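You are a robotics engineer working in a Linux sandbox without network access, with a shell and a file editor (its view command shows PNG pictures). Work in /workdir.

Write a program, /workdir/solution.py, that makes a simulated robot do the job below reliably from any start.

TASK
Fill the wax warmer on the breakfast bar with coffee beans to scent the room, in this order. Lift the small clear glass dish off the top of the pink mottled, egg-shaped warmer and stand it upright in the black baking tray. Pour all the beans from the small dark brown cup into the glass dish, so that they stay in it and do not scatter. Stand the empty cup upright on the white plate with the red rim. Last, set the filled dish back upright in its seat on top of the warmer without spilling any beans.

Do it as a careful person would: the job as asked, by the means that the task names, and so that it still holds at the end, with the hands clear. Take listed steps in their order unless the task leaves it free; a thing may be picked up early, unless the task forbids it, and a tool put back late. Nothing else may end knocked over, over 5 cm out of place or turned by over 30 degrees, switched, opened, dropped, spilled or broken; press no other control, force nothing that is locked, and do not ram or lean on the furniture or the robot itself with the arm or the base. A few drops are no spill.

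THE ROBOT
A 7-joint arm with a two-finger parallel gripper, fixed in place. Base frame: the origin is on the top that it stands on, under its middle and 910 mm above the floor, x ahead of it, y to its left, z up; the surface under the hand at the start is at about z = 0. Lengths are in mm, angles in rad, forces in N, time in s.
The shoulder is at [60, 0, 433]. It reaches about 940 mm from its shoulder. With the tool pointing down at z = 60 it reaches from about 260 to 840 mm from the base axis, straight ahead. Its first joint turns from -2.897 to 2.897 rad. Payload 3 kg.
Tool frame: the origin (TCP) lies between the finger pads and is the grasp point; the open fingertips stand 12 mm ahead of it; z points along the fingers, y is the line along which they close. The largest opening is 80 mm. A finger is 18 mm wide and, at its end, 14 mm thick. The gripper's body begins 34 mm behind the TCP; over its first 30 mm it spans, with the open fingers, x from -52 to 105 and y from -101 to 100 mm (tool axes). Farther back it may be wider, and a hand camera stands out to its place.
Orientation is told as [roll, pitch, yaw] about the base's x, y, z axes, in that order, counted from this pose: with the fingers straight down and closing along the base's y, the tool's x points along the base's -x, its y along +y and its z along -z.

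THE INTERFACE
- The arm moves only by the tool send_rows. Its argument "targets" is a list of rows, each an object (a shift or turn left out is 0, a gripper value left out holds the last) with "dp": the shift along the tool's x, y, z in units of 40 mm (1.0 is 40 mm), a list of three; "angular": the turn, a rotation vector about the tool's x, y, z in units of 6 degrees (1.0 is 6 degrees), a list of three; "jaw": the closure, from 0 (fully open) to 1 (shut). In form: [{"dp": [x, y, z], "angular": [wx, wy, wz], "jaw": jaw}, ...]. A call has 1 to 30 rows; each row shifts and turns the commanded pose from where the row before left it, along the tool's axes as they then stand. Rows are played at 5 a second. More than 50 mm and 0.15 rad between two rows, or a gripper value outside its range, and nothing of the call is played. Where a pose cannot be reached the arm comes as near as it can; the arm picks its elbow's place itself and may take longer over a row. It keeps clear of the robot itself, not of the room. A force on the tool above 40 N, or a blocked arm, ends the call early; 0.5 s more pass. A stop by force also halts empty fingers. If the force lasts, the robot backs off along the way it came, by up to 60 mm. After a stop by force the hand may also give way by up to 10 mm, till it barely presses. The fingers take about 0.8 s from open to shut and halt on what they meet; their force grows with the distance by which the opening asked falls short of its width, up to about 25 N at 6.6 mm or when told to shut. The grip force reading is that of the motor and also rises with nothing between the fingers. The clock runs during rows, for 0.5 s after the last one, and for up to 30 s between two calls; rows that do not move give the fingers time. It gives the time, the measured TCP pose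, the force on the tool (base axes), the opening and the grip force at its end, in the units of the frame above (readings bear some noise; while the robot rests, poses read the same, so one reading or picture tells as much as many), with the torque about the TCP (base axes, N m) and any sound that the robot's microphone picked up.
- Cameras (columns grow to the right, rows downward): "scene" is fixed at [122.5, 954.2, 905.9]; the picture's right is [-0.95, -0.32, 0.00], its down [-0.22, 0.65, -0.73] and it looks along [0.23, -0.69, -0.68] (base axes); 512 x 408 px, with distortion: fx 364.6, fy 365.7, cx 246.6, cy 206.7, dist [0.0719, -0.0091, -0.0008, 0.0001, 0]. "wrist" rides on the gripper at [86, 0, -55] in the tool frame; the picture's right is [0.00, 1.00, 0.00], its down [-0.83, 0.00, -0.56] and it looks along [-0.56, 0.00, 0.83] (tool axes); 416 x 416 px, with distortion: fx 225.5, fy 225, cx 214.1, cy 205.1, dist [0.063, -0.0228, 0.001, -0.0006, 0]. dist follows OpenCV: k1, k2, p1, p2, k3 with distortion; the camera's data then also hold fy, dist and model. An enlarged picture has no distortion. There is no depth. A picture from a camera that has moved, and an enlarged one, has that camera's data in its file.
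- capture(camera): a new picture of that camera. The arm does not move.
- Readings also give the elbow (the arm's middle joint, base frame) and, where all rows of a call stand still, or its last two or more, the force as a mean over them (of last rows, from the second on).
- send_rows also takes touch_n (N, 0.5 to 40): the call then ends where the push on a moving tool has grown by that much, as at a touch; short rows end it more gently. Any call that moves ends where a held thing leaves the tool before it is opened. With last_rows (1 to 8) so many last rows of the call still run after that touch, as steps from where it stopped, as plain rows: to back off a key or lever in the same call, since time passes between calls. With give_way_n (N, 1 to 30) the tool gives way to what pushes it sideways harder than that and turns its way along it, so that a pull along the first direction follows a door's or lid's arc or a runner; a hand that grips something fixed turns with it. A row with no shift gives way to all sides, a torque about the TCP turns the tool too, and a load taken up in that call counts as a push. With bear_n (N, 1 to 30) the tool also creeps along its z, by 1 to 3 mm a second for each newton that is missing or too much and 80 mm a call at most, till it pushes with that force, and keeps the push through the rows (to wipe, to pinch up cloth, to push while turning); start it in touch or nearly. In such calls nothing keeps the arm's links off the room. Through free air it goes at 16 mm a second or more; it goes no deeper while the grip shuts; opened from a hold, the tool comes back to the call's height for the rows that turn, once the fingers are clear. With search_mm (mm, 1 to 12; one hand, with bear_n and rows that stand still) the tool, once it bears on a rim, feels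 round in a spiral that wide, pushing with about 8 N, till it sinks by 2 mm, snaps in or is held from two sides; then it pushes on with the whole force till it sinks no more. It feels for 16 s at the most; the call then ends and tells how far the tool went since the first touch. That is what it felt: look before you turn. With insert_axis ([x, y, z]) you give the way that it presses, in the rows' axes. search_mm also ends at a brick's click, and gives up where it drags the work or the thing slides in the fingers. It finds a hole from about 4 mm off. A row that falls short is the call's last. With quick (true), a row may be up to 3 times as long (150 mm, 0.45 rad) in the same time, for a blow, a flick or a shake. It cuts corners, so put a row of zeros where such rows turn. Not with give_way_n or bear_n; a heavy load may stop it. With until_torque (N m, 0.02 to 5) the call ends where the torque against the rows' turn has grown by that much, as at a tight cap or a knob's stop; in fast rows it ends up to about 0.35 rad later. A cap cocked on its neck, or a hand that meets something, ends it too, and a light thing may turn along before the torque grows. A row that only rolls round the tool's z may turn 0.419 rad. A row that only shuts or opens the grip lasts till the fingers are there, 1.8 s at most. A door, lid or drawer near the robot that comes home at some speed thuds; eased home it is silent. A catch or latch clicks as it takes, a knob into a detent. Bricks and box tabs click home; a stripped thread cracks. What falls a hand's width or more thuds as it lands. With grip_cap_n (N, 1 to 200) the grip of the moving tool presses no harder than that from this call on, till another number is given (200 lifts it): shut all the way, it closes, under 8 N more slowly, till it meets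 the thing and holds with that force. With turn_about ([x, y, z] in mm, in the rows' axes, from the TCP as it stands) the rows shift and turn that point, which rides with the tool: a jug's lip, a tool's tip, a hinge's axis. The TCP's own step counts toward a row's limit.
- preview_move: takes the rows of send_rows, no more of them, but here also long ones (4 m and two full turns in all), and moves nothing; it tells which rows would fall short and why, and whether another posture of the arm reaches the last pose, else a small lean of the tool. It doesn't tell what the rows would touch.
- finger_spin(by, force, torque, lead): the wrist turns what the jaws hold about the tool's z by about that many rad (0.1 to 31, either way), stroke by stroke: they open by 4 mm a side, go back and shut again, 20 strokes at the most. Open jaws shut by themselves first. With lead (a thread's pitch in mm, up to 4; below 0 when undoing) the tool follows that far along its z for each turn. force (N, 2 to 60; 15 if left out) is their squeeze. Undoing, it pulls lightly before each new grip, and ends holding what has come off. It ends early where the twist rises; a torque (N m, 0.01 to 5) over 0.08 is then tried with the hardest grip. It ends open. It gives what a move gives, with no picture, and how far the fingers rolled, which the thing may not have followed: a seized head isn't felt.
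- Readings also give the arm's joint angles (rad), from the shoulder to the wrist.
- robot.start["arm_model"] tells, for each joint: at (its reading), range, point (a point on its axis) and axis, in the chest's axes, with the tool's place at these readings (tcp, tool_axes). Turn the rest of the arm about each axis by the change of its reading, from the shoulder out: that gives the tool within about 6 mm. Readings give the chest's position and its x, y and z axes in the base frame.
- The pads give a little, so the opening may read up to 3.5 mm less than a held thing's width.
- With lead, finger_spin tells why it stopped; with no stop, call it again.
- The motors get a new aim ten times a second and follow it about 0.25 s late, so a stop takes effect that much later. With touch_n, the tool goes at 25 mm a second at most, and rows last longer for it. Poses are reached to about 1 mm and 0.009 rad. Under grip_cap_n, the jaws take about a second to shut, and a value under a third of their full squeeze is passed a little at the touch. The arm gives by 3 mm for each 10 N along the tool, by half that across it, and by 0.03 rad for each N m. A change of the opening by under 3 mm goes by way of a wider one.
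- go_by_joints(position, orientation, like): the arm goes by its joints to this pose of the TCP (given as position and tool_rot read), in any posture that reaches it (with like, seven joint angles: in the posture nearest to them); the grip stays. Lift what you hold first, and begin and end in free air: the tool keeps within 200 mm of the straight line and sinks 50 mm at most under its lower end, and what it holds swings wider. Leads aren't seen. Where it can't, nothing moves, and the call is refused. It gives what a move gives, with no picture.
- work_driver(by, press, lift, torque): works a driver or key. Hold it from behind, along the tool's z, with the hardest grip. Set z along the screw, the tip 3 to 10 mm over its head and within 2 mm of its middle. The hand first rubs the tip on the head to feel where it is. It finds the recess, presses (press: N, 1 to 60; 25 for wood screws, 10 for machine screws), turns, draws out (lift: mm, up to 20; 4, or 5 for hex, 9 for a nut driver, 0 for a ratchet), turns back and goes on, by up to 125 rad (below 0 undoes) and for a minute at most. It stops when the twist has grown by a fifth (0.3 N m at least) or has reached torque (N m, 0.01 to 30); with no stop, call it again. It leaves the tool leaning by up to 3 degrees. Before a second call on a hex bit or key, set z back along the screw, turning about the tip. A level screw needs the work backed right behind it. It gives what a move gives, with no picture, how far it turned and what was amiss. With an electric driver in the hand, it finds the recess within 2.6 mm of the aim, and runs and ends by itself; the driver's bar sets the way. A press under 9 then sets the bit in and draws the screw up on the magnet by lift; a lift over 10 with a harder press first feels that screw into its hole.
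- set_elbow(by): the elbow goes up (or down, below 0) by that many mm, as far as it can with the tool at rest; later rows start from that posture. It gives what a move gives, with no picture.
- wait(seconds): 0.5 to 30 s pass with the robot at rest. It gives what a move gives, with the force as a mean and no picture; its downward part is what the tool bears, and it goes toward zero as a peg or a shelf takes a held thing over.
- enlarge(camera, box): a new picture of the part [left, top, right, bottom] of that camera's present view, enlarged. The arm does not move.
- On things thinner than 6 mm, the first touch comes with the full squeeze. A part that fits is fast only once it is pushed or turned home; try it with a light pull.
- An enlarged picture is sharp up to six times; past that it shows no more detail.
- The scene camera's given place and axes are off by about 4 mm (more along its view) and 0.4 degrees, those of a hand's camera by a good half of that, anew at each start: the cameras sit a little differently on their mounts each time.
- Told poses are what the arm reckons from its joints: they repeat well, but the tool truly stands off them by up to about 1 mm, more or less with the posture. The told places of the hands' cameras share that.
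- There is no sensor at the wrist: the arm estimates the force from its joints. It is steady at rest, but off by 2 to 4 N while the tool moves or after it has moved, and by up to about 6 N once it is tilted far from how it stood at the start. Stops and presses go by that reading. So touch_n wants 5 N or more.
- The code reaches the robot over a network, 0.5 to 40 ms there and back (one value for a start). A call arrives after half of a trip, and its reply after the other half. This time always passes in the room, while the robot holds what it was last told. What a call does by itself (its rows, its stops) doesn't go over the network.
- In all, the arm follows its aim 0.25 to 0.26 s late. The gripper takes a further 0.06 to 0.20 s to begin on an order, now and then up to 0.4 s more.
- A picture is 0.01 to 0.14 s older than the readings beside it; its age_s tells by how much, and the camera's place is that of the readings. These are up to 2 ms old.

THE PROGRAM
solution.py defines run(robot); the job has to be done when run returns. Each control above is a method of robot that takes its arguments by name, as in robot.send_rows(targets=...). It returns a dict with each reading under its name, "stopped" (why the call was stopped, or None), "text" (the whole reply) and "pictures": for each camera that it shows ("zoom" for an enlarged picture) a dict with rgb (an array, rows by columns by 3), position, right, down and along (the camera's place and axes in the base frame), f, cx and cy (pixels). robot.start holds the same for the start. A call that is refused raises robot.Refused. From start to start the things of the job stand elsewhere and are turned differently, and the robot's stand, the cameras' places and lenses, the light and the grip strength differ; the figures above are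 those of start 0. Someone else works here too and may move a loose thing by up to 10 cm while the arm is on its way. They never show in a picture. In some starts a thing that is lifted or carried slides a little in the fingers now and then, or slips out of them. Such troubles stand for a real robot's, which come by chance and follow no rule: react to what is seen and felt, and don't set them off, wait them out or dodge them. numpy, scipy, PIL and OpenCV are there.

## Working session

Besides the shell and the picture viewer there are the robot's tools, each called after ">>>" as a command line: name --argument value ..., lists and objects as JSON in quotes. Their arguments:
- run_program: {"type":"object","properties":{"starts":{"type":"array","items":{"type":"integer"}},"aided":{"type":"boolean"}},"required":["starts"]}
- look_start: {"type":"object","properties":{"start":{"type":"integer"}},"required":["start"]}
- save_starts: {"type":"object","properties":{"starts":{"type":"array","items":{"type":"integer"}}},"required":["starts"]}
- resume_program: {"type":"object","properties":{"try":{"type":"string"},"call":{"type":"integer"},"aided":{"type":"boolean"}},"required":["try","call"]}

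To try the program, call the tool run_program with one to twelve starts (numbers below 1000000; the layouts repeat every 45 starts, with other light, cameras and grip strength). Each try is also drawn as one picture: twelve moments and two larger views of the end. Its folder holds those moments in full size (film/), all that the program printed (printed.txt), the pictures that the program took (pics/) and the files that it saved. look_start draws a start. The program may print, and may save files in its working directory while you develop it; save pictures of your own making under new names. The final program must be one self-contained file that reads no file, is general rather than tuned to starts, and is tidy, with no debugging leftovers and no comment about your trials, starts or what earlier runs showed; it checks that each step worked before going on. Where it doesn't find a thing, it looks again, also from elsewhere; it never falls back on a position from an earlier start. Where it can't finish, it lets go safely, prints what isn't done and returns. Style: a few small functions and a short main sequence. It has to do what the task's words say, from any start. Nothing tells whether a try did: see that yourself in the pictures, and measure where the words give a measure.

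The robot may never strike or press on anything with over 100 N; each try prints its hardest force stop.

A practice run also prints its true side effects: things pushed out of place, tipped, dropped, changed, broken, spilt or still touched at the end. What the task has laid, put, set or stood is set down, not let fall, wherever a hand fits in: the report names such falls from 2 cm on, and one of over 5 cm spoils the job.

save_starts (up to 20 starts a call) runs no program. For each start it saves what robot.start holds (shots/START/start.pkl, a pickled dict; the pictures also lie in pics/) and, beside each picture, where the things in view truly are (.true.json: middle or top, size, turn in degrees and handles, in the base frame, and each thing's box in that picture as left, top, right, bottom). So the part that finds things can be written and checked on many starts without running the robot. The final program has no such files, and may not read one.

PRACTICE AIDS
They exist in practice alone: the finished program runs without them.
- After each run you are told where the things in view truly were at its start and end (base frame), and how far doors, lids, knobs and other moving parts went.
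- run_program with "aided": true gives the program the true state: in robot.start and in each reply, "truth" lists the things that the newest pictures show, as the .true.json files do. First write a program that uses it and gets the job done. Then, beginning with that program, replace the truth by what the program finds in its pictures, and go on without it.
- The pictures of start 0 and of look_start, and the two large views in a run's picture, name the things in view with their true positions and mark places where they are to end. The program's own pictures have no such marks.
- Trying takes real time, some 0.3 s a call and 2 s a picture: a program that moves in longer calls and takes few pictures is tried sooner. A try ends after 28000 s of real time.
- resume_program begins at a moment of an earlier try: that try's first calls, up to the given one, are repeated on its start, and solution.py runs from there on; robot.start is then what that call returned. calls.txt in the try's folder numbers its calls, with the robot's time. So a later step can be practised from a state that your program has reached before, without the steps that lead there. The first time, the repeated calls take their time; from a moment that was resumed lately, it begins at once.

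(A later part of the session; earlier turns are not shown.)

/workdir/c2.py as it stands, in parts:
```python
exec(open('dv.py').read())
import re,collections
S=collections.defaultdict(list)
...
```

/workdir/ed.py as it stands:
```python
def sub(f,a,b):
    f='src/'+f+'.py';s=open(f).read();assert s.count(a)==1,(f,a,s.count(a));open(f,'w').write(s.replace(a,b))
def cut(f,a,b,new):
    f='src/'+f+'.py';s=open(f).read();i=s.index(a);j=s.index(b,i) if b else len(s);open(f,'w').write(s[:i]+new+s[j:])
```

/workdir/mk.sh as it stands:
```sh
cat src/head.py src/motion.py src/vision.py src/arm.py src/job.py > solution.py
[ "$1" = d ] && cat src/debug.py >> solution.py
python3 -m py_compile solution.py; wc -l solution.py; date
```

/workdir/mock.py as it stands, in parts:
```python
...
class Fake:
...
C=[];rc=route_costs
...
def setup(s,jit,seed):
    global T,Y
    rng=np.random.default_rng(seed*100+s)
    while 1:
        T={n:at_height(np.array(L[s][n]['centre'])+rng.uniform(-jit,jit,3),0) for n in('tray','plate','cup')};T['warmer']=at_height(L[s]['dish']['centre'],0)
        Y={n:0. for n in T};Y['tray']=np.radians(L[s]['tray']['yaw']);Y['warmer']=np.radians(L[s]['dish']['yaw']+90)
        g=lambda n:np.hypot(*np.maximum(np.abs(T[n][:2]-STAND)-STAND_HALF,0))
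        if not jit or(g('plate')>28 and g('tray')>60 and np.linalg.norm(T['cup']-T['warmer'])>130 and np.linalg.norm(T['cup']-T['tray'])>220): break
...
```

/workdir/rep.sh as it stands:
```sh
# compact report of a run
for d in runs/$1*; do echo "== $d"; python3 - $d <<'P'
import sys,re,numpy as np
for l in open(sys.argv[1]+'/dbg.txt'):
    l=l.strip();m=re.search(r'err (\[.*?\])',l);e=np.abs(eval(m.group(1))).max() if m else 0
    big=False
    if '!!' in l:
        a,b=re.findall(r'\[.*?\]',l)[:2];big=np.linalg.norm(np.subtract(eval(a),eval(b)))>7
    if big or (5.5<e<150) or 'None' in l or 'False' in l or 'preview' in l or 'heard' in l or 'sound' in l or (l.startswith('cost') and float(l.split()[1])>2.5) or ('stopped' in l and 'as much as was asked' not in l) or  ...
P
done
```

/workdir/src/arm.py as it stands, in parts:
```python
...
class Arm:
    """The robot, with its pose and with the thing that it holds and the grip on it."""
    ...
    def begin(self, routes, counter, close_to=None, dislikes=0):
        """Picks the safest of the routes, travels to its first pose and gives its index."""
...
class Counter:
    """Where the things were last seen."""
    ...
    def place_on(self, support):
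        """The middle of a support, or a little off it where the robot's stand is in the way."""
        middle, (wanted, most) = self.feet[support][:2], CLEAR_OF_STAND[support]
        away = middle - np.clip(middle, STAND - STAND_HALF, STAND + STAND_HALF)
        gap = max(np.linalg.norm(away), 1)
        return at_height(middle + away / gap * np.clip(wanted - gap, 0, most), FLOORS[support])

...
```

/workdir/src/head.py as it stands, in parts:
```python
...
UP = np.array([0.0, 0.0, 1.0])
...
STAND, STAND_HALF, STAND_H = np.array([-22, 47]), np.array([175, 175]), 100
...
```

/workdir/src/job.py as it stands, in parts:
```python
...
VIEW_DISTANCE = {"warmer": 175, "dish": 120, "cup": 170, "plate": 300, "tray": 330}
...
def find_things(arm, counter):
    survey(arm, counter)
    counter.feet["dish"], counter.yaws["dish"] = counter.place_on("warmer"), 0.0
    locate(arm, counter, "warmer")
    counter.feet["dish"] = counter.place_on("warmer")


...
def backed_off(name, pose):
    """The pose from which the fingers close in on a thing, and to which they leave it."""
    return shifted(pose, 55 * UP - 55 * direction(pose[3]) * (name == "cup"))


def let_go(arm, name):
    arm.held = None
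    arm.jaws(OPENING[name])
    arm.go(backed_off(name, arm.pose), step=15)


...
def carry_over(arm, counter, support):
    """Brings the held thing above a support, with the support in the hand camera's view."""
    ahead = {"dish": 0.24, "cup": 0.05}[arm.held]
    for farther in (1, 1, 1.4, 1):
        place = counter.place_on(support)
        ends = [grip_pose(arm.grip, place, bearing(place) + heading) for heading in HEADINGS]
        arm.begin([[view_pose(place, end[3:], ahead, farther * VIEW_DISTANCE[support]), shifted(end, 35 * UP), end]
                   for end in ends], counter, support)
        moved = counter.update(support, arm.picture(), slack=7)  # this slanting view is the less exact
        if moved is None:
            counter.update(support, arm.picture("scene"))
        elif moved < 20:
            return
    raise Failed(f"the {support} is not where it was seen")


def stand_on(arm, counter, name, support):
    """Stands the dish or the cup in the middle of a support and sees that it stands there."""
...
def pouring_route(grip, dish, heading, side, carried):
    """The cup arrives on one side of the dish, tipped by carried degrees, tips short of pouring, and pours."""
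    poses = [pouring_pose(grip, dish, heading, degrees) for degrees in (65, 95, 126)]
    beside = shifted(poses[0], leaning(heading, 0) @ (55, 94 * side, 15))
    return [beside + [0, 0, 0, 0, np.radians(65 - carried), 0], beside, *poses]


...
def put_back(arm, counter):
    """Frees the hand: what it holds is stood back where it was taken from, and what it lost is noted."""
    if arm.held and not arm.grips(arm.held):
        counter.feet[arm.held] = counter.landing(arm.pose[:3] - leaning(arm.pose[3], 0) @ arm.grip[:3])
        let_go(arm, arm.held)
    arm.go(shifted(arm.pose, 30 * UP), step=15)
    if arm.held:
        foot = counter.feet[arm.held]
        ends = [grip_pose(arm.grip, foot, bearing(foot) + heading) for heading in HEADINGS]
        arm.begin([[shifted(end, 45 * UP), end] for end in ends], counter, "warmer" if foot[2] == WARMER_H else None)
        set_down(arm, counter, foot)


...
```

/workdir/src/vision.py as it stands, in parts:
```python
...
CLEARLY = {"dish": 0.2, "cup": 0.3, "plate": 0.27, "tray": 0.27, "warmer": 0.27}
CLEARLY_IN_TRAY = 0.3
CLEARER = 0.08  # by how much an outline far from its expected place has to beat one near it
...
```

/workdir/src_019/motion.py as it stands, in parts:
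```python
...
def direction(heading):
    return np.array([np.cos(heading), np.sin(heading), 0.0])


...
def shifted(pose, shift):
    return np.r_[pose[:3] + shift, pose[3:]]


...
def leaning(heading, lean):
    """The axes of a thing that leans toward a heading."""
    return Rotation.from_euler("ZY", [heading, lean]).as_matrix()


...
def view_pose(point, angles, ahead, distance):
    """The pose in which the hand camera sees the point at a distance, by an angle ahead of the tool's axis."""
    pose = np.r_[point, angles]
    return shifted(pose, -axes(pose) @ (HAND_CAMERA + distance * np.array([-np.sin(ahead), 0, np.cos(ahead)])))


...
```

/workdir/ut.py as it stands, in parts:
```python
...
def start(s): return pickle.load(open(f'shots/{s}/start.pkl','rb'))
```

```bash
cd /workdir && sh mk.sh; ls -d runs/02[23]* 2>/dev/null; for s in 142 148 137 167 138 139 140 143; do echo == $s; sed -n '/FAULT/,$p' runs/024_start$s/dbg.txt | grep -E "FAULT|@update dish|!!|cost [2-9]|cost [0-9][0-9]|preview|left the" | cut -c1-150; done; sed -i "s/01\[3-9\]\*/'+sys.argv[1]+'*/g; s/import re,collections/import re,collections,sys/" c2.py; python3 c2.py 024 | tail -1
```

```text
846 solution.py
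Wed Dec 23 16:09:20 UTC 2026
== 142
   ## FAULT dish off by [-12, -61, 0]
   @update dish pic 121 moved None scores [0.1, 0.21] err [12.5, 61.2]
   @update dish pic 127 moved 62.1 scores [0.14, 0.6] err [0.3, 0.4]
   cost 30.59 n 0
   @update dish pic 143 moved 0.5 scores [0.73, 0.73] err [0.8, 0.4]
   @update dish pic 154 moved 0.4 scores [0.71, 0.71] err [0.5, 0.2]
   !! MOVED dish [13.0, 285.0, 24.0] [17.0, 283.0, 24.0] tilt 0 call 160 hand was [44, 310, 33] now [44.1, 309.5, 32.9]
   @update dish pic 177 moved 0.3 scores [0.72, 0.72] err [0.5, -0.4]
   @update dish pic 194 moved 1.1 scores [0.5, 0.5] err [1.5, -0.9]
   @update dish pic 235 moved 1.5 scores [0.73, 0.73] err [0.1, -0.6]
   !! MOVED dish [25.0, 347.0, 24.0] [25.0, 344.0, 24.0] tilt 0 call 241 hand was [-13, 352, 33] now [-12.9, 351.6, 33.1]
   @update dish pic 255 moved 0.5 scores [0.42, 0.42] err [0.6, -1.5]
== 148
   ## FAULT dish off by [77, 38, 0]
   @update dish pic 74 moved None scores [0.19, 0.24] err [-78.0, -37.2]
   !! MOVED dish [563.0, 332.0, 24.0] [555.0, 347.0, 24.0] tilt 0 call 76 hand was [571, 336, 113] now [556.0, 355.9, 108.5]
   !! MOVED dish [555.0, 347.0, 24.0] [555.0, 355.0, 24.0] tilt 0 call 77 hand was [556, 356, 108] now [553.1, 360.3, 107.8]
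   !! MOVED dish [555.0, 355.0, 24.0] [553.0, 358.0, 24.0] tilt 0 call 78 hand was [553, 360, 108] now [553.7, 360.7, 107.8]
   @update dish pic 80 moved None scores [0.11, 0.25] err [-68.0, -63.2]
   @update dish pic 86 moved None scores [0.16, 0.24] err [-68.0, -63.2]
   @update dish pic 100 moved 91.5 scores [0.08, 0.45] err [-1.5, -0.5]
   @update dish pic 103 moved 2.1 scores [0.74, 0.74] err [0.2, 0.7]
   @update dish pic 109 moved 0.0 scores [0.75, 0.75] err [0.2, 0.7]
   !! MOVED dish [553.0, 358.0, 24.0] [553.0, 361.0, 24.0] tilt 0 call 115 hand was [590, 372, 33] now [590.0, 372.5, 33.4]
   @update dish pic 133 moved 1.7 scores [0.76, 0.76] err [0.1, 0.9]
   @update dish pic 150 moved 0.9 scores [0.57, 0.57] err [0.6, 0.2]
   @update dish pic 182 moved 0.9 scores [0.77, 0.77] err [0.2, 1.0]
   @update dish pic 202 moved 0.9 scores [0.36, 0.36] err [-0.2, 0.2]
== 137
   ## FAULT dish off by [-83, 17, 0]
   @update dish pic 81 moved None scores [0.12, 0.23] err [83.5, -17.2]
   cost 2.49 n 21
   @update dish pic 87 moved 84.7 scores [0.15, 0.47] err [0.6, 0.0]
   cost 46.95 n 0
   @update dish pic 106 moved 0.2 scores [0.73, 0.73] err [0.6, -0.1]
   @update dish pic 116 moved 0.2 scores [0.71, 0.71] err [0.4, -0.1]
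   @update dish pic 136 moved 1.6 scores [0.74, 0.74] err [1.3, -0.2]
   cost 2.42 n 45
   @update dish pic 159 moved 1.6 scores [0.51, 0.51] err [-0.2, 0.3]
   @update dish pic 198 moved 1.6 scores [0.73, 0.73] err [1.1, -0.6]
   @update dish pic 219 moved 1.2 scores [0.42, 0.42] err [1.2, -0.1]
== 167
   ## FAULT dish off by [-41, -25, 0]
   @update dish pic 76 moved 45.9 scores [0.1, 0.35] err [4.5, -1.6]
   cost 16.27 n 0
   @update dish pic 96 moved 3.0 scores [0.77, 0.77] err [1.7, -0.6]
   @update dish pic 106 moved 0.0 scores [0.77, 0.77] err [1.7, -0.6]
   !! MOVED dish [215.0, 192.0, 24.0] [216.0, 188.0, 24.0] tilt 0 call 112 hand was [252, 175, 33] now [252.2, 175.1, 32.7]
   @update dish pic 132 moved 0.8 scores [0.75, 0.75] err [1.2, -0.1]
   @update dish pic 151 moved 0.6 scores [0.51, 0.51] err [1.4, -0.6]
   @update dish pic 195 moved 0.2 scores [0.75, 0.75] err [1.3, -0.6]
   !! MOVED dish [256.0, 217.0, 24.0] [256.0, 214.0, 24.0] tilt 0 call 201 hand was [258, 176, 33] now [257.8, 176.3, 33.1]
   @update dish pic 215 moved 1.3 scores [0.36, 0.36] err [-0.2, -1.1]
== 138
   ## FAULT dish off by [34, -77, 0]
   @update dish pic 71 moved 84.0 scores [0.12, 0.54] err [0.3, -0.3]
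   @update dish pic 77 moved 0.3 scores [0.48, 0.48] err [0.3, -0.6]
   @update dish pic 113 moved 0.3 scores [0.72, 0.72] err [0.3, -0.3]
   !! MOVED dish [410.0, 144.0, 24.0] [416.0, 144.0, 24.0] tilt 0 call 119 hand was [426, 180, 33] now [426.0, 179.8, 33.0]
   @update dish pic 132 moved 3.2 scores [0.32, 0.32] err [-1.1, 0.1]
== 139
   ## FAULT dish off by [7, 68, 0]
   !! MOVED dish [421.0, 122.0, 24.0] [424.0, 125.0, 29.0] tilt 11 call 73 hand was [458, 138, 271] now [457.5, 138.9, 112.3]
   !! MOVED dish [424.0, 125.0, 29.0] [421.0, 122.0, 24.0] tilt 0 call 74 hand was [458, 139, 112] now [458.4, 137.8, 113.1]
   @update dish pic 76 moved None scores [0.15, 0.24] err [-6.0, -68.0]
   @update dish pic 82 moved None scores [0.14, 0.25] err [-5.0, -68.0]
   !! MOVED dish [420.0, 122.0, 24.0] [427.0, 127.0, 24.0] tilt 0 call 85 hand was [496, 101, 112] now [464.1, 134.6, 112.8]
   !! MOVED dish [427.0, 127.0, 24.0] [431.0, 133.0, 24.0] tilt 0 call 86 hand was [464, 135, 113] now [459.7, 137.2, 111.9]
   @update dish pic 89 moved None scores [0.17, 0.22] err [-16.0, -79.0]
   @update dish pic 108 moved 79.1 scores [0.09, 0.63] err [0.8, -1.7]
   @update dish pic 112 moved 1.6 scores [0.73, 0.73] err [1.3, -0.2]
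   @update dish pic 118 moved 0.3 scores [0.73, 0.73] err [1.3, -0.5]
   !! MOVED dish [431.0, 133.0, 24.0] [435.0, 127.0, 24.0] tilt 0 call 124 hand was [468, 145, 33] now [468.2, 144.8, 33.3]
   @update dish pic 144 moved 1.4 scores [0.76, 0.76] err [1.1, -2.1]
   @update dish pic 164 moved 2.1 scores [0.56, 0.56] err [1.1, -0.0]
   @update dish pic 204 moved 1.6 scores [0.77, 0.77] err [0.6, -1.6]
   !! MOVED dish [412.0, 54.0, 24.0] [415.0, 52.0, 24.0] tilt 0 call 212 hand was [445, 30, 33] now [445.1, 30.0, 33.3]
   @update dish pic 226 moved 1.3 scores [0.37, 0.37] err [-0.4, -2.0]
== 140
   ## FAULT dish off by [-71, -44, 0]
67 104.0 [541, 302, 109] [135, 43, 0] F [0, 0, 1] w 0.0 q [-0.0, 0.8, 0.5, 1.9, 0.4, 0.9, -2.3] inhand [109, 16, -4] tilt 0  stopped in row 16: the he
   @update dish pic 73 moved 82.3 scores [0.11, 0.37] err [0.4, 0.8]
   @update dish pic 76 moved 1.1 scores [0.77, 0.77] err [-0.8, 1.0]
   @update dish pic 82 moved 0.2 scores [0.77, 0.77] err [-0.6, 0.8]
   !! MOVED dish [491.0, 379.0, 24.0] [488.0, 385.0, 24.0] tilt 0 call 91 hand was [520, 405, 34] now [520.2, 405.4, 34.1]
   @update dish pic 110 moved 1.5 scores [0.72, 0.72] err [1.1, -1.2]
   @update dish pic 132 moved 0.7 scores [0.51, 0.51] err [1.6, -1.7]
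   @update dish pic 166 moved 3.1 scores [0.77, 0.77] err [-0.6, 0.4]
   !! MOVED dish [561.0, 424.0, 24.0] [559.0, 427.0, 24.0] tilt 0 call 172 hand was [521, 418, 34] now [521.3, 417.6, 33.6]
   @update dish pic 185 moved 1.2 scores [0.36, 0.36] err [-1.7, 0.4]
== 143
   ## FAULT dish off by [-39, 69, 0]
   @update dish pic 69 moved None scores [0.23, 0.29] err [36.2, -69.2]
   @update dish pic 75 moved 76.9 scores [0.2, 0.67] err [1.1, -0.8]
   @update dish pic 80 moved 1.2 scores [0.55, 0.55] err [0.1, -0.3]
   @update dish pic 121 moved 2.3 scores [0.77, 0.77] err [-1.8, 1.0]
   !! MOVED dish [453.0, 439.0, 24.0] [450.0, 438.0, 24.0] tilt 0 call 128 hand was [415, 427, 33] now [414.6, 427.0, 33.1]
   @update dish pic 142 moved 1.0 scores [0.35, 0.35] err [-2.8, -0.9]
[0.45, 0.44, 0.2, 0.2, 0.1, 0.1, 0.04, 0.04, 0.02, 0.02, 0.0, 0.0] [0.93, 0.94, 0.95, 0.95, 0.96, 0.97, 0.97, 0.98]
```

```bash
cd /workdir && sed -n '/FAULT/,$p' runs/024_start139/dbg.txt | sed -n 14,85p | cut -c1-170
```

```text
66 118.0 [654, -98, 64] [-70, 45, 0] F [2, -2, -1] w 68.0 q [0.9, 1.3, -0.8, 2.0, 0.2, 0.1, 1.5]    
67 119.9 [655, -98, 102] [-70, 45, 0] F [1, -1, -3] w 68.0 q [0.9, 1.2, -0.9, 2.1, 0.2, 0.2, 1.5] inhand [17, -1, 21] tilt 1   
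   @grip cup pic 68 [0.58, 0.58] [-3.9, 0.0, 62.8] 43.1 err [1.4, -1.8, 1.8] lean -2.1 1
69 121.7 [655, -99, 102] [-70, 45, 0] F [2, -2, -3] w 68.0 q [0.7, 1.0, -0.8, 2.1, -0.6, 0.2, 2.1] inhand [17, 0, 20] tilt 1 ELBOW  
   cost 1.24 n 146
71 126.3 [654, -98, 270] [-70, 45, 0] F [2, -1, -2] w 68.0 q [1.0, 0.7, -1.1, 2.2, -0.4, 0.4, 1.7] inhand [16, 0, 21] tilt 1   
72 131.4 [458, 138, 271] [-21, 13, 0] F [1, 0, -1] w 68.0 q [1.5, -0.3, -1.2, 2.7, -0.9, 0.5, 1.4] inhand [17, 0, 21] tilt 31   
   !! MOVED dish [421.0, 122.0, 24.0] [424.0, 125.0, 29.0] tilt 11 call 73 hand was [458, 138, 271] now [457.5, 138.9, 112.3]
73 134.2 [458, 139, 112] [-21, 13, 0] F [-1, -1, 1] w 67.8 q [0.8, 0.5, -0.3, 2.7, 0.2, -0.1, 0.7] inhand [16, 0, 21] tilt 32   
   !! MOVED dish [424.0, 125.0, 29.0] [421.0, 122.0, 24.0] tilt 0 call 74 hand was [458, 139, 112] now [458.4, 137.8, 113.1]
74 136.3 [458, 138, 113] [-21, -22, 0] F [-1, 1, -1] w 67.8 q [0.1, 0.5, 0.2, 2.4, 0.3, 0.6, 0.4] inhand [16, 0, 21] tilt 67   
   @grip cup pic 75 [0.52, 0.52] [-2.2, 0.0, 62.5] 41.1 err [1.6, -0.5, -0.2] lean 63.1 67
   @update dish pic 76 moved None scores [0.15, 0.24] err [-6.0, -68.0]
   cost 0.15 n 142
78 144.3 [489, 108, 112] [85, 28, 0] F [-1, 2, 0] w 67.8 q [-1.0, 0.8, 0.8, 2.5, -0.8, 0.1, -1.0] inhand [16, 0, 22] tilt 17   
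79 147.4 [497, 101, 111] [114, 41, 0] F [0, 1, 1] w 68.0 q [-1.2, 1.2, 1.0, 2.3, -0.7, 0.7, -1.7] inhand [17, 0, 21] tilt 4   
80 150.7 [497, 101, 112] [114, -24, 0] F [1, 0, -1] w 67.8 q [-0.4, 0.6, 0.6, 2.4, -1.4, 0.7, -0.5] inhand [16, 0, 21] tilt 68   
   @grip cup pic 81 [0.55, 0.55] [-2.5, 0.0, 64.0] 42.9 err [-0.4, -0.1, 0.2] lean 66.6 68
   @update dish pic 82 moved None scores [0.14, 0.25] err [-5.0, -68.0]
83 152.6 [496, 101, 112] [114, -24, 0] F [1, 0, -2] w 68.0 q [-0.1, 0.5, 0.3, 2.4, -1.3, 0.6, -0.6] inhand [17, 0, 21] tilt 68 ELBOW  
   cost 0.28 n 88
   !! MOVED dish [420.0, 122.0, 24.0] [427.0, 127.0, 24.0] tilt 0 call 85 hand was [496, 101, 112] now [464.1, 134.6, 112.8]
85 160.0 [464, 135, 113] [-9, 10, 0] F [0, 0, 0] w 67.8 q [0.5, 0.5, -0.3, 2.6, -0.6, -0.1, 1.0] inhand [17, -1, 21] tilt 35   
   !! MOVED dish [427.0, 127.0, 24.0] [431.0, 133.0, 24.0] tilt 0 call 86 hand was [464, 135, 113] now [459.7, 137.2, 111.9]
86 161.9 [460, 137, 112] [-22, 13, 0] F [0, 0, -1] w 67.8 q [0.8, 0.5, -0.5, 2.7, -0.4, -0.1, 1.2] inhand [17, 0, 22] tilt 32   
87 164.0 [460, 137, 112] [-21, -22, 0] F [0, 1, -1] w 67.8 q [-0.3, 0.5, 0.5, 2.4, -0.1, 0.6, 0.6] inhand [17, 0, 21] tilt 67   
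   @grip cup pic 88 [0.54, 0.54] [-1.7, 0.0, 63.0] 41.1 err [1.3, -0.6, 0.3] lean 63.1 67
   @update dish pic 89 moved None scores [0.17, 0.22] err [-16.0, -79.0]
90 166.0 [459, 138, 142] [-21, -22, 0] F [1, 0, -1] w 67.8 q [-0.3, 0.4, 0.6, 2.4, -0.0, 0.7, 0.6] inhand [16, 0, 22] tilt 66   
91 167.0 [459, 138, 142] [-21, -22, 0] F [0, 0, 0] w 67.8 q [-0.2, 0.4, 0.4, 2.4, 0.1, 0.7, 0.5] inhand [16, 0, 22] tilt 66 ELBOW  
   cost 0.15 n 69
93 173.9 [567, 48, 125] [84, 8, 0] F [-1, 0, -1] w 67.8 q [-0.6, 0.6, 0.6, 2.3, -0.6, 0.4, -1.0] inhand [16, 0, 21] tilt 36   
94 180.4 [656, -98, 109] [-160, 41, 0] F [1, 0, -1] w 67.8 q [-0.5, 1.2, 0.7, 1.2, -0.9, 1.7, -3.2] inhand [17, -1, 21] tilt 3   
95 181.4 [657, -100, 108] [-160, 41, 0] F [1, 0, -1] w 68.0 q [-0.5, 1.2, 0.7, 1.2, -0.9, 1.7, -3.2] inhand [16, 0, 21] tilt 4   
96 182.1 [656, -99, 98] [-160, 41, 0] F [2, 0, -1] w 68.0 q [-0.5, 1.3, 0.7, 1.2, -0.9, 1.7, -3.2] inhand [17, 0, 22] tilt 3   
   @grip cup pic 97 [0.57, 0.57] [-4.0, 0.0, 63.2] 43.1 err [-0.8, -0.9, 1.8] lean 1.8 3
98 183.3 [658, -99, 87] [-159, 43, 0] F [1, 0, -1] w 68.0 q [-0.5, 1.3, 0.7, 1.1, -0.9, 1.8, -3.2] inhand [17, 0, 22] tilt 1   
99 186.7 [659, -100, 65] [-160, 43, 0] F [1, 1, -1] w 67.8 q [-0.4, 1.3, 0.7, 1.0, -0.9, 1.7, -3.2] inhand [16, -1, 22] tilt 0  stopped in row 14: the force on the tool c
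100 187.6 [659, -100, 65] [-160, 43, 0] F [0, 0, 0] w 80.0 q [-0.4, 1.3, 0.7, 1.0, -0.9, 1.7, -3.2]    
101 189.8 [704, -82, 114] [-160, 43, 0] F [-1, 0, -1] w 80.0 q [-0.2, 1.5, 0.6, 0.5, -0.8, 2.0, -3.4]    
102 190.7 [704, -81, 115] [-160, 43, 0] F [1, 0, -1] w 80.0 q [-0.2, 1.5, 0.6, 0.5, -0.8, 2.0, -3.4]  ELBOW  
   cost 0.31 n 320
104 193.4 [644, -74, 300] [-160, 43, 0] F [1, 0, -1] w 80.0 q [-0.6, 0.9, 0.9, 1.3, -0.7, 2.0, -3.2]    
105 199.9 [550, 53, 300] [91, -1, 0] F [0, 0, 0] w 80.0 q [-1.0, 0.1, 1.1, 2.4, -0.1, 0.7, -1.4]    
106 204.2 [496, 99, 300] [39, -22, 0] F [0, 0, -1] w 80.0 q [-0.8, 0.2, 1.1, 2.3, -0.3, 1.2, -0.2]    
107 206.4 [462, 92, 81] [38, -22, 0] F [1, 0, 0] w 80.0 q [-0.5, 0.7, 0.6, 2.3, -0.9, 0.8, 0.2]    
   @update dish pic 108 moved 79.1 scores [0.09, 0.63] err [0.8, -1.7]
109 208.6 [461, 92, 81] [38, -22, 0] F [1, 1, -1] w 80.0 q [-0.0, 0.6, 0.2, 2.4, -0.5, 0.6, -0.0]  ELBOW  
   cost 0.01 n 402
111 210.7 [470, 177, 81] [49, -22, 0] F [2, -1, 0] w 80.0 q [0.1, 0.6, 0.3, 2.2, -0.5, 0.7, -0.0]    
   @update dish pic 112 moved 1.6 scores [0.73, 0.73] err [1.3, -0.2]
   cost 0.02 n 357
114 214.3 [470, 78, 272] [24, -22, 0] F [0, 0, 0] w 80.0 q [-0.1, 0.1, 0.3, 2.4, -0.1, 1.1, -0.1]    
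   @update tray pic 115 moved 2.4 scores [0.65, 0.65] err [-1.2, -1.8]
   cost 0.02 n 395
117 217.9 [488, 153, 82] [20, -22, 0] F [0, -1, 0] w 80.0 q [0.0, 0.6, 0.3, 2.2, -0.3, 0.7, 0.2]    
   @update dish pic 118 moved 0.3 scores [0.73, 0.73] err [1.3, -0.5]
119 219.9 [488, 153, 82] [20, -22, 0] F [-1, 0, 0] w 25.6 q [0.0, 0.6, 0.3, 2.2, -0.3, 0.7, 0.2]    
   cost 0.07 n 1023
121 229.2 [469, 145, 88] [-70, 0, -6] F [1, 0, -1] w 25.6 q [0.4, 0.5, -0.1, 2.5, 0.2, 0.3, 1.4]    
   @ahead dish pic 122 True 0.52 [-0.2, -0.2] err [1.2, -0.4]
123 232.4 [468, 145, 33] [-70, 0, -6] F [2, 0, 1] w 25.6 q [0.4, 0.7, -0.0, 2.4, 0.2, 0.2, 1.4]    
   !! MOVED dish [431.0, 133.0, 24.0] [435.0, 127.0, 24.0] tilt 0 call 124 hand was [468, 145, 33] now [468.2, 144.8, 33.3]
124 233.6 [468, 145, 33] [-70, 0, -6] F [1, 0, 1] w 3.0 q [0.4, 0.7, -0.0, 2.4, 0.2, 0.2, 1.4]    
125 236.2 [456, 93, 71] [-70, 0, -6] F [0, 1, 0] w 3.0 q [0.3, 0.5, -0.1, 2.5, 0.1, 0.2, 1.4] inhand [-6, -36, 13] tilt 0   
   @grip dish pic 126 [0.4, 0.4] [-6.4, 37.4, 29.0] 0.0 err [-0.2, -0.8, -0.1] lean 0.1 0
   cost 0.42 n 80
128 239.7 [441, 51, 268] [-81, 0, -6] F [0, 0, -1] w 2.9 q [0.3, -0.1, -0.2, 2.7, -0.1, 0.7, 1.6] inhand [-6, -36, 13] tilt 1   
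   @update tray pic 129 moved 0.0 scores [0.59, 0.59] err [-1.2, -1.8]
130 243.6 [448, 65, 68] [-82, 0, -6] F [-1, 1, 0] w 2.9 q [0.3, 0.5, -0.1, 2.6, 0.2, 0.1, 1.4] inhand [-6, -36, 13] tilt 1   
   @grip dish pic 131 [0.42, 0.42] [-6.8, 36.8, 29.0] 0.0 err [0.6, -1.1, 0.7] lean -0.2 1
132 244.6 [448, 66, 58] [-81, 0, -6] F [0, 0, 0] w 2.9 q [0.3, 0.6, -0.0, 2.6, 0.2, 0.1, 1.4] inhand [-6, -36, 14] tilt 1   
```

```bash
cd /workdir && cat > e1.py <<'E'
from ed import *
sub('job','(55, 94 * side, 15)','(55, 102 * side, 25)')
sub('vision','CLEARLY_IN_TRAY = 0.3','CLEARLY_IN_TRAY = 0.35')
sub('job','''def let_go(''','''def landing_route(name, end):
    """The hand comes down to the pose in which the held thing stands, and leaves it."""
    return [shifted(end, 45 * UP), end, backed_off(name, end)]


def let_go(''')
sub('job','''        arm.begin([[view_pose(place, end[3:], ahead, farther * VIEW_DISTANCE[support]), shifted(end, 35 * UP), end]
''','''        arm.begin([[view_pose(place, end[3:], ahead, farther * VIEW_DISTANCE[support]), *landing_route(arm.held, end)]
''')
sub('job','''        arm.begin([[shifted(end, 45 * UP), end] for end in ends]''','''        arm.begin([landing_route(arm.held, end) for end in ends]''')
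E
python3 e1.py && sh mk.sh d && awk 'length>120' src/{head,motion,vision,arm,job}.py; (for k in 0 1; do OMP_NUM_THREADS=1 timeout 570 python3 mock.py 0 0 "range($k,45,2)" > v/m$k.txt 2>&1 & done; wait); cat v/m[01].txt | paste - - | sed 's/: the filled.*plate\.//' | sort -n | grep -v '\[\]' ; cat v/m[01].txt | grep -c Done
```

```text
902 solution.py
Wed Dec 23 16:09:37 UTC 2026
15 Done	     [('reach_for', 3.6)]
26 Done	     [('carry_over', 2.4)]
30 Done	     [('carry_over', 2.4)]
44 Done	     [('carry_over', 2.7)]
45
```

>>> run_program --starts '[296,300,314,285,270,271,276,279,280,281,282,284]' --aided true

```text
start 296: the program ran to its end; ended at 250 s after 134 calls; force stops 0; side effects: none; picture: runs/025_start296/film.png
truly, at the start (base frame, mm): wax dish middle [260.0, -820.0, 185.0], turned 180.0 degrees; baking tray middle [476.0, -393.0, 13.0], turned -79.0 degrees; coffee bean cup middle [27.0, -522.0, 38.0], turned 132.0 degrees; side plate middle [266.0, -25.0, 12.0], turned -47.0 degrees
truly, at the end (base frame, mm): wax dish middle [258.0, -821.0, 185.0], turned 126.0 degrees; baking tray middle [476.0, -393.0, 13.0], turned -79.0 degrees; coffee bean cup middle [267.0, -26.0, 47.0], turned -39.0 degrees; side plate middle [266.0, -25.0, 12.0], turned -47.0 degrees
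truly, parts that move: odds and ends drawer slides from 0 (shut) to 220 (open) mm: 0 at the start, 0 to 0 on the way, 0 at the end; wax warmer button slides from 0 (shut) to 3 (open) mm: -0 at the start, -0 to -0 on the way, -0 at the end
Done: the filled dish sits on the warmer and the empty cup stands on the plate.

start 300: the program ran to its end; ended at 226 s after 131 calls; force stops 0; side effects: none; picture: runs/025_start300/film.png
truly, at the start (base frame, mm): wax dish middle [260.0, -820.0, 185.0], turned 180.0 degrees; baking tray middle [361.0, -484.0, 13.0], turned -81.0 degrees; coffee bean cup middle [-8.0, -669.0, 38.0], turned -117.0 degrees; side plate middle [431.0, -177.0, 12.0], turned 15.0 degrees
truly, at the end (base frame, mm): wax dish middle [260.0, -818.0, 185.0], turned 125.0 degrees; baking tray middle [361.0, -484.0, 13.0], turned -81.0 degrees; coffee bean cup middle [431.0, -178.0, 47.0], turned -30.0 degrees; side plate middle [431.0, -177.0, 12.0], turned 15.0 degrees
truly, parts that move: odds and ends drawer slides from 0 (shut) to 220 (open) mm: 0 at the start, 0 to 0 on the way, 0 at the end; wax warmer button slides from 0 (shut) to 3 (open) mm: -0 at the start, -0 to -0 on the way, -0 at the end
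Done: the filled dish sits on the warmer and the empty cup stands on the plate.

start 314: the program ran to its end; ended at 235 s after 136 calls; force stops 0; side effects: none; picture: runs/025_start314/film.png
truly, at the start (base frame, mm): wax dish middle [764.0, -467.0, 185.0], turned -135.0 degrees; baking tray middle [597.0, -229.0, 13.0], turned 102.0 degrees; coffee bean cup middle [385.0, -534.0, 38.0], turned -104.0 degrees; side plate middle [335.0, 92.0, 12.0], turned -131.0 degrees
truly, at the end (base frame, mm): wax dish middle [762.0, -465.0, 185.0], turned 175.0 degrees; baking tray middle [597.0, -229.0, 13.0], turned 102.0 degrees; coffee bean cup middle [338.0, 91.0, 47.0], turned 47.0 degrees; side plate middle [335.0, 92.0, 12.0], turned -131.0 degrees
truly, parts that move: odds and ends drawer slides from 0 (shut) to 220 (open) mm: 0 at the start, 0 to 0 on the way, 0 at the end; wax warmer button slides from 0 (shut) to 3 (open) mm: -0 at the start, -0 to -0 on the way, -0 at the end
Done: the filled dish sits on the warmer and the empty cup stands on the plate.

start 285: the program ran to its end; ended at 258 s after 147 calls; force stops 0; side effects: none; picture: runs/025_start285/film.png
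truly, at the start (base frame, mm): wax dish middle [750.0, 552.0, 185.0], turned -45.0 degrees; baking tray middle [493.0, 344.0, 13.0], turned 54.0 degrees; coffee bean cup middle [897.0, 210.0, 38.0], turned -172.0 degrees; side plate middle [257.0, 139.0, 12.0], turned 103.0 degrees
truly, at the end (base frame, mm): wax dish middle [748.0, 553.0, 185.0], turned -103.0 degrees; baking tray middle [493.0, 344.0, 13.0], turned 54.0 degrees; coffee bean cup middle [262.0, 139.0, 47.0], turned 14.0 degrees; side plate middle [257.0, 139.0, 12.0], turned 103.0 degrees
truly, parts that move: wax warmer button slides from 0 (shut) to 3 (open) mm: -0 at the start, -0 to -0 on the way, -0 at the end; odds and ends drawer slides from 0 (shut) to 220 (open) mm: 0 at the start, 0 to 0 on the way, 0 at the end
Done: the filled dish sits on the warmer and the empty cup stands on the plate.

start 270: the program ran to its end; ended at 218 s after 133 calls; force stops 0; side effects: none; picture: runs/025_start270/film.png
truly, at the start (base frame, mm): wax dish middle [820.0, 260.0, 185.0], turned -90.0 degrees; baking tray middle [493.0, 311.0, 13.0], turned 34.0 degrees; coffee bean cup middle [488.0, -69.0, 38.0], turned 88.0 degrees; side plate middle [135.0, 401.0, 12.0], turned 77.0 degrees
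truly, at the end (base frame, mm): wax dish middle [820.0, 260.0, 185.0], turned -88.0 degrees; baking tray middle [493.0, 311.0, 13.0], turned 34.0 degrees; coffee bean cup middle [137.0, 401.0, 47.0], turned -159.0 degrees; side plate middle [135.0, 401.0, 12.0], turned 77.0 degrees
truly, parts that move: wax warmer button slides from 0 (shut) to 3 (open) mm: -0 at the start, -0 to -0 on the way, -0 at the end; odds and ends drawer slides from 0 (shut) to 220 (open) mm: 0 at the start, 0 to 0 on the way, 0 at the end
Done: the filled dish sits on the warmer and the empty cup stands on the plate.

start 271: the program ran to its end; ended at 227 s after 134 calls; force stops 0; side effects: none; picture: runs/025_start271/film.png
truly, at the start (base frame, mm): wax dish middle [764.0, -396.0, 185.0], turned -135.0 degrees; baking tray middle [589.0, -111.0, 13.0], turned -119.0 degrees; coffee bean cup middle [486.0, -391.0, 38.0], turned -16.0 degrees; side plate middle [187.0, 190.0, 12.0], turned 113.0 degrees
truly, at the end (base frame, mm): wax dish middle [764.0, -394.0, 185.0], turned -47.0 degrees; baking tray middle [589.0, -111.0, 13.0], turned -119.0 degrees; coffee bean cup middle [212.0, 189.0, 47.0], turned 153.0 degrees; side plate middle [187.0, 190.0, 12.0], turned 113.0 degrees
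truly, parts that move: odds and ends drawer slides from 0 (shut) to 220 (open) mm: 0 at the start, 0 to 0 on the way, 0 at the end; wax warmer button slides from 0 (shut) to 3 (open) mm: -0 at the start, -0 to -0 on the way, -0 at the end
Done: the filled dish sits on the warmer and the empty cup stands on the plate.

start 276: the program ran to its end; ended at 223 s after 136 calls; force stops 0; side effects: none; picture: runs/025_start276/film.png
truly, at the start (base frame, mm): wax dish middle [920.0, 160.0, 185.0], turned -90.0 degrees; baking tray middle [575.0, 324.0, 13.0], turned 145.0 degrees; coffee bean cup middle [675.0, 56.0, 38.0], turned 145.0 degrees; side plate middle [209.0, 317.0, 12.0], turned 30.0 degrees
truly, at the end (base frame, mm): wax dish middle [920.0, 159.0, 185.0], turned -161.0 degrees; baking tray middle [575.0, 324.0, 13.0], turned 145.0 degrees; coffee bean cup middle [207.0, 318.0, 47.0], turned -118.0 degrees; side plate middle [209.0, 317.0, 12.0], turned 30.0 degrees
truly, parts that move: odds and ends drawer slides from 0 (shut) to 220 (open) mm: 0 at the start, 0 to 0 on the way, 0 at the end; wax warmer button slides from 0 (shut) to 3 (open) mm: -0 at the start, -0 to -0 on the way, -0 at the end
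Done: the filled dish sits on the warmer and the empty cup stands on the plate.

start 279: the program ran to its end; ended at 240 s after 131 calls; force stops 0; side effects: none; picture: runs/025_start279/film.png
truly, at the start (base frame, mm): wax dish middle [260.0, -820.0, 185.0], turned 180.0 degrees; baking tray middle [352.0, -406.0, 13.0], turned 140.0 degrees; coffee bean cup middle [-4.0, -510.0, 38.0], turned 172.0 degrees; side plate middle [273.0, -2.0, 12.0], turned 113.0 degrees
truly, at the end (base frame, mm): wax dish middle [261.0, -820.0, 185.0], turned 126.0 degrees; baking tray middle [352.0, -406.0, 13.0], turned 140.0 degrees; coffee bean cup middle [273.0, -1.0, 47.0], turned 14.0 degrees; side plate middle [273.0, -2.0, 12.0], turned 113.0 degrees
truly, parts that move: odds and ends drawer slides from 0 (shut) to 220 (open) mm: 0 at the start, 0 to 0 on the way, 0 at the end; wax warmer button slides from 0 (shut) to 3 (open) mm: -0 at the start, -0 to -0 on the way, -0 at the end
Done: the filled dish sits on the warmer and the empty cup stands on the plate.

start 280: the program ran to its end; ended at 232 s after 135 calls; force stops 0; side effects: none; picture: runs/025_start280/film.png
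truly, at the start (base frame, mm): wax dish middle [764.0, -396.0, 185.0], turned -135.0 degrees; baking tray middle [634.0, -97.0, 13.0], turned 106.0 degrees; coffee bean cup middle [310.0, -408.0, 38.0], turned -114.0 degrees; side plate middle [194.0, 185.0, 12.0], turned 28.0 degrees
truly, at the end (base frame, mm): wax dish middle [766.0, -393.0, 185.0], turned -69.0 degrees; baking tray middle [634.0, -97.0, 13.0], turned 106.0 degrees; coffee bean cup middle [214.0, 186.0, 47.0], turned 66.0 degrees; side plate middle [194.0, 185.0, 12.0], turned 28.0 degrees
truly, parts that move: odds and ends drawer slides from 0 (shut) to 220 (open) mm: 0 at the start, 0 to 0 on the way, 0 at the end; wax warmer button slides from 0 (shut) to 3 (open) mm: -0 at the start, -0 to -0 on the way, -0 at the end
Done: the filled dish sits on the warmer and the empty cup stands on the plate.

start 281: the program ran to its end; ended at 259 s after 161 calls; force stops 0; side effects: none; picture: runs/025_start281/film.png
truly, at the start (base frame, mm): wax dish middle [820.0, 260.0, 185.0], turned -90.0 degrees; baking tray middle [511.0, 375.0, 13.0], turned 113.0 degrees; coffee bean cup middle [506.0, 7.0, 38.0], turned 128.0 degrees; side plate middle [188.0, 462.0, 12.0], turned 46.0 degrees
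truly, at the end (base frame, mm): wax dish middle [819.0, 261.0, 185.0], turned -18.0 degrees; baking tray middle [511.0, 375.0, 13.0], turned 113.0 degrees; coffee bean cup middle [190.0, 462.0, 47.0], turned -145.0 degrees; side plate middle [188.0, 462.0, 12.0], turned 46.0 degrees
truly, parts that move: wax warmer button slides from 0 (shut) to 3 (open) mm: -0 at the start, -0 to -0 on the way, -0 at the end; odds and ends drawer slides from 0 (shut) to 220 (open) mm: 0 at the start, 0 to 0 on the way, 0 at the end
Trouble: the dish does not stand in the middle of the tray.
Done: the filled dish sits on the warmer and the empty cup stands on the plate.

start 282: the program ran to its end; ended at 236 s after 139 calls; force stops 0; side effects: none; picture: runs/025_start282/film.png
truly, at the start (base frame, mm): wax dish middle [820.0, 260.0, 185.0], turned -90.0 degrees; baking tray middle [528.0, 433.0, 13.0], turned -135.0 degrees; coffee bean cup middle [480.0, 2.0, 38.0], turned 114.0 degrees; side plate middle [134.0, 370.0, 12.0], turned -43.0 degrees
truly, at the end (base frame, mm): wax dish middle [819.0, 262.0, 185.0], turned -21.0 degrees; baking tray middle [528.0, 433.0, 13.0], turned -134.0 degrees; coffee bean cup middle [139.0, 371.0, 47.0], turned -122.0 degrees; side plate middle [134.0, 370.0, 12.0], turned -43.0 degrees
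truly, parts that move: wax warmer button slides from 0 (shut) to 3 (open) mm: -0 at the start, -0 to -0 on the way, -0 at the end; odds and ends drawer slides from 0 (shut) to 220 (open) mm: 0 at the start, 0 to 0 on the way, 0 at the end
Done: the filled dish sits on the warmer and the empty cup stands on the plate.

start 284: the program ran to its end; ended at 197 s after 125 calls; force stops 0; side effects: none; picture: runs/025_start284/film.png
truly, at the start (base frame, mm): wax dish middle [820.0, 260.0, 185.0], turned -90.0 degrees; baking tray middle [522.0, 283.0, 13.0], turned -168.0 degrees; coffee bean cup middle [571.0, 27.0, 38.0], turned 104.0 degrees; side plate middle [204.0, 443.0, 12.0], turned -13.0 degrees
truly, at the end (base frame, mm): wax dish middle [820.0, 259.0, 185.0], turned -78.0 degrees; baking tray middle [522.0, 283.0, 13.0], turned -168.0 degrees; coffee bean cup middle [203.0, 443.0, 47.0], turned 180.0 degrees; side plate middle [204.0, 443.0, 12.0], turned -12.0 degrees
truly, parts that move: wax warmer button slides from 0 (shut) to 3 (open) mm: -0 at the start, -0 to -0 on the way, -0 at the end; odds and ends drawer slides from 0 (shut) to 220 (open) mm: 0 at the start, 0 to 0 on the way, 0 at the end
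Done: the filled dish sits on the warmer and the empty cup stands on the plate.
```

```bash
cd /workdir && sh rep.sh 025 | grep -v cpu; python3 c2.py 025
```

```text
== runs/025_start270
   @grip dish pic 35 [0.29, 0.29] [-3.8, 38.9, 30.3] 0.0 err [0.1, 7.0, -1.0] lean -0.3 1
== runs/025_start271
== runs/025_start276
== runs/025_start279
   @update tray pic 37 moved 10.7 scores [0.41, 0.41] err [-7.2, 4.0]
== runs/025_start280
== runs/025_start281
   !! MOVED dish [820.0, 260.0, 185.0] [815.0, 265.0, 185.0] tilt 0 call 34 hand was [787, 240, 194] now [787.0, 239.8, 194.4]
   !! MOVED dish [512.0, 377.0, 24.0] [468.0, 425.0, 24.0] tilt 0 call 50 hand was [451, 383, 272] now [454.8, 398.1, 80.7]
   !! MOVED dish [512.0, 375.0, 24.0] [508.0, 381.0, 24.0] tilt 0 call 144 hand was [472, 370, 33] now [471.8, 370.4, 33.6]
== runs/025_start282
   !! MOVED dish [820.0, 260.0, 185.0] [815.0, 265.0, 185.0] tilt 1 call 37 hand was [787, 240, 194] now [786.8, 239.7, 194.0]
== runs/025_start284
== runs/025_start285
   cost 3.64 n 4
== runs/025_start296
== runs/025_start300
== runs/025_start314
uwarmer 41 [(0.44, '025_start270', '19'), (0.44, '025_start276', '108'), (0.44, '025_start282', '21'), (0.45, '025_start281', '134'), (0.45, '025_start281', '18')]
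utray 39 [(0.41, '025_start279', '37'), (0.49, '025_start281', '73'), (0.5, '025_start280', '38'), (0.52, '025_start270', '38'), (0.52, '025_start285', '42')]
udish 75 [(0.26, '025_start296', '26'), (0.28, '025_start270', '27'), (0.29, '025_start276', '25'), (0.3, '025_start282', '31'), (0.3, '025_start300', '26')]
ucup 25 [(0.64, '025_start282', '61'), (0.65, '025_start270', '57'), (0.65, '025_start279', '57'), (0.65, '025_start281', '90'), (0.66, '025_start276', '59')]
uplate 25 [(0.44, '025_start281', '118'), (0.47, '025_start280', '84'), (0.48, '025_start276', '85'), (0.5, '025_start300', '82'), (0.5, '025_start314', '83')]
adish 25 [(0.26, '025_start270', '31'), (0.3, '025_start284', '29'), (0.31, '025_start271', '28'), (0.31, '025_start280', '31'), (0.31, '025_start314', '29')]
acup 12 [(0.48, '025_start300', '59'), (0.49, '025_start296', '61'), (0.5, '025_start280', '62'), (0.51, '025_start281', '95'), (0.51, '025_start285', '69')]
swarmer 12 [(-41, '025_start282'), (-28, '025_start270'), (-26, '025_start281'), (-24, '025_start285'), (-20, '025_start284')]
splate 12 [(-18, '025_start270'), (-16, '025_start276'), (-13, '025_start296'), (-12, '025_start280'), (-12, '025_start281')]
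stray 12 [(-15, '025_start285'), (-12, '025_start270'), (-12, '025_start296'), (-10, '025_start314'), (-9, '025_start280')]
scup 12 [(-25, '025_start276'), (-19, '025_start296'), (-17, '025_start285'), (-12, '025_start280'), (-10, '025_start270')]
[0.0, 0.0, 0.0, 0.0, 0.0, 0.0, 0.0, 0.0, 0.0, 0.0, 0.0, 0.0] [0.9, 0.94, 0.94, 0.94, 0.94, 0.94, 0.95, 0.96, 0.96, 0.96, 0.96, 0.98]
```

```bash
cd /workdir && sh mk.sh && grep -h "MOVED" runs/01[3-6]*/dbg.txt runs/02[0-5]*/dbg.txt | python3 -c "
import sys,re,numpy as np
for l in sys.stdin:
    a,b=[np.array(eval(x)) for x in re.findall(r'\[.*?\]',l)[:2]]
    if np.linalg.norm(a-b)>30: print(l.split()[2],a,b,round(np.linalg.norm(a-b)))
"; cat > m3.py <<'E'
import sys
A=sys.argv[1:];__name__='x'
exec(open('mock.py').read())
import copy
gap=lambda q:np.hypot(*np.maximum(np.abs(q[:2]-STAND)-STAND_HALF,0))
for s in eval(A[0]):
    setup(s,0,0)
    if gap(T['tray'])>165: continue
    a,c=Arm(Fake(start(s))),Counter();find_things(a,c);stand_on(a,c,'dish','tray');p=c.place_on('tray');F=leaning(c.yaws['tray'],0)
    for r in(65,95):
      for ang in np.arange(12)*np.pi/6:
        q=p+r*direction(ang)
        if (np.abs((q-T['tray'])@F)[:2]>[110,70]).any() or gap(q)>75: continue
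        a2,c2=copy.deepcopy(a),copy.deepcopy(c);c2.feet['dish']=q;C.clear()
        try: stand_on(a2,c2,'dish','tray');res='ok'
        except Failed as e: res=str(e)
        print(s,'tray gap',round(gap(T['tray'])),q.round(),'gap',round(gap(q)),res,[x for x in C if x[1]>2],flush=True)
E
(for k in 0 1; do OMP_NUM_THREADS=1 timeout 570 python3 -W ignore m3.py "range($k,45,2)" > v/m$k.txt 2>&1 & done; wait); cat v/m[01].txt
```

```text
851 solution.py
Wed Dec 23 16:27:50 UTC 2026
dish [ 433. -232.   24.] [ 480. -195.   24.] 60
dish [634. -98.  24.] [ 643. -161.   24.] 64
dish [561. 424.  24.] [609. 446.  24.] 53
dish [484. 306.  24.] [548. 278.  24.] 70
dish [257. 219.  24.] [260. 164.  24.] 55
dish [605.  23.  24.] [650.  48.  24.] 51
dish [635. -96.  24.] [654. -44.  24.] 55
dish [ 501. -216.   24.] [ 541. -249.   24.] 52
dish [ 25. 340.  24.] [ 13. 253.  24.] 88
dish [333. 156.  24.] [351. 106.  24.] 53
dish [297. 524.  24.] [324. 569.  24.] 52
dish [274. 265.  24.] [223. 236.  24.] 59
dish [399. 472.  24.] [441. 514.  24.] 59
dish [ 15. 284.  24.] [ 69. 295.  24.] 55
dish [512. 377.  24.] [468. 425.  24.] 65
2 tray gap 154 [225.  27.   4.] gap 72 ok []
2 tray gap 154 [212. -20.   4.] gap 59 ok [('reach_for', 2.2)]
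2 tray gap 154 [225. -67.   4.] gap 72 ok []
32 tray gap 69 [201. 250.   4.] gap 56 ok []
32 tray gap 69 [192. 218.   4.] gap 39 ok []
32 tray gap 69 [201. 186.   4.] gap 48 ok []
32 tray gap 69 [224. 162.   4.] gap 71 ok []
32 tray gap 69 [175. 266.   4.] gap 49 ok []
32 tray gap 69 [162. 218.   4.] gap 9 the arm has no clear way [('reach_for', 13.3)]
32 tray gap 69 [175. 171.   4.] gap 22 ok [('reach_for', 5.0)]
32 tray gap 69 [209. 136.   4.] gap 56 ok []
7 tray gap 91 [ -8. 292.   4.] gap 70 ok []
7 tray gap 91 [ 25. 283.   4.] gap 61 ok []
7 tray gap 91 [ 58. 292.   4.] gap 70 ok []
7 tray gap 91 [-23. 266.   4.] gap 44 ok []
7 tray gap 91 [ 25. 253.   4.] gap 31 ok []
7 tray gap 91 [ 72. 266.   4.] gap 44 ok []
23 tray gap 157 [228. 226.   4.] gap 75 ok []
23 tray gap 157 [215. 178.   4.] gap 62 ok []
23 tray gap 157 [228. 131.   4.] gap 75 ok []
29 tray gap 130 [216. 243.   4.] gap 66 ok []
29 tray gap 130 [190. 228.   4.] gap 37 ok []
29 tray gap 130 [224. 193.   4.] gap 71 ok []
33 tray gap 92 [208. 263.   4.] gap 69 ok []
33 tray gap 92 [217. 231.   4.] gap 64 ok []
33 tray gap 92 [178. 263.   4.] gap 48 ok []
33 tray gap 92 [191. 216.   4.] gap 38 ok []
33 tray gap 92 [226. 181.   4.] gap 73 ok []
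```

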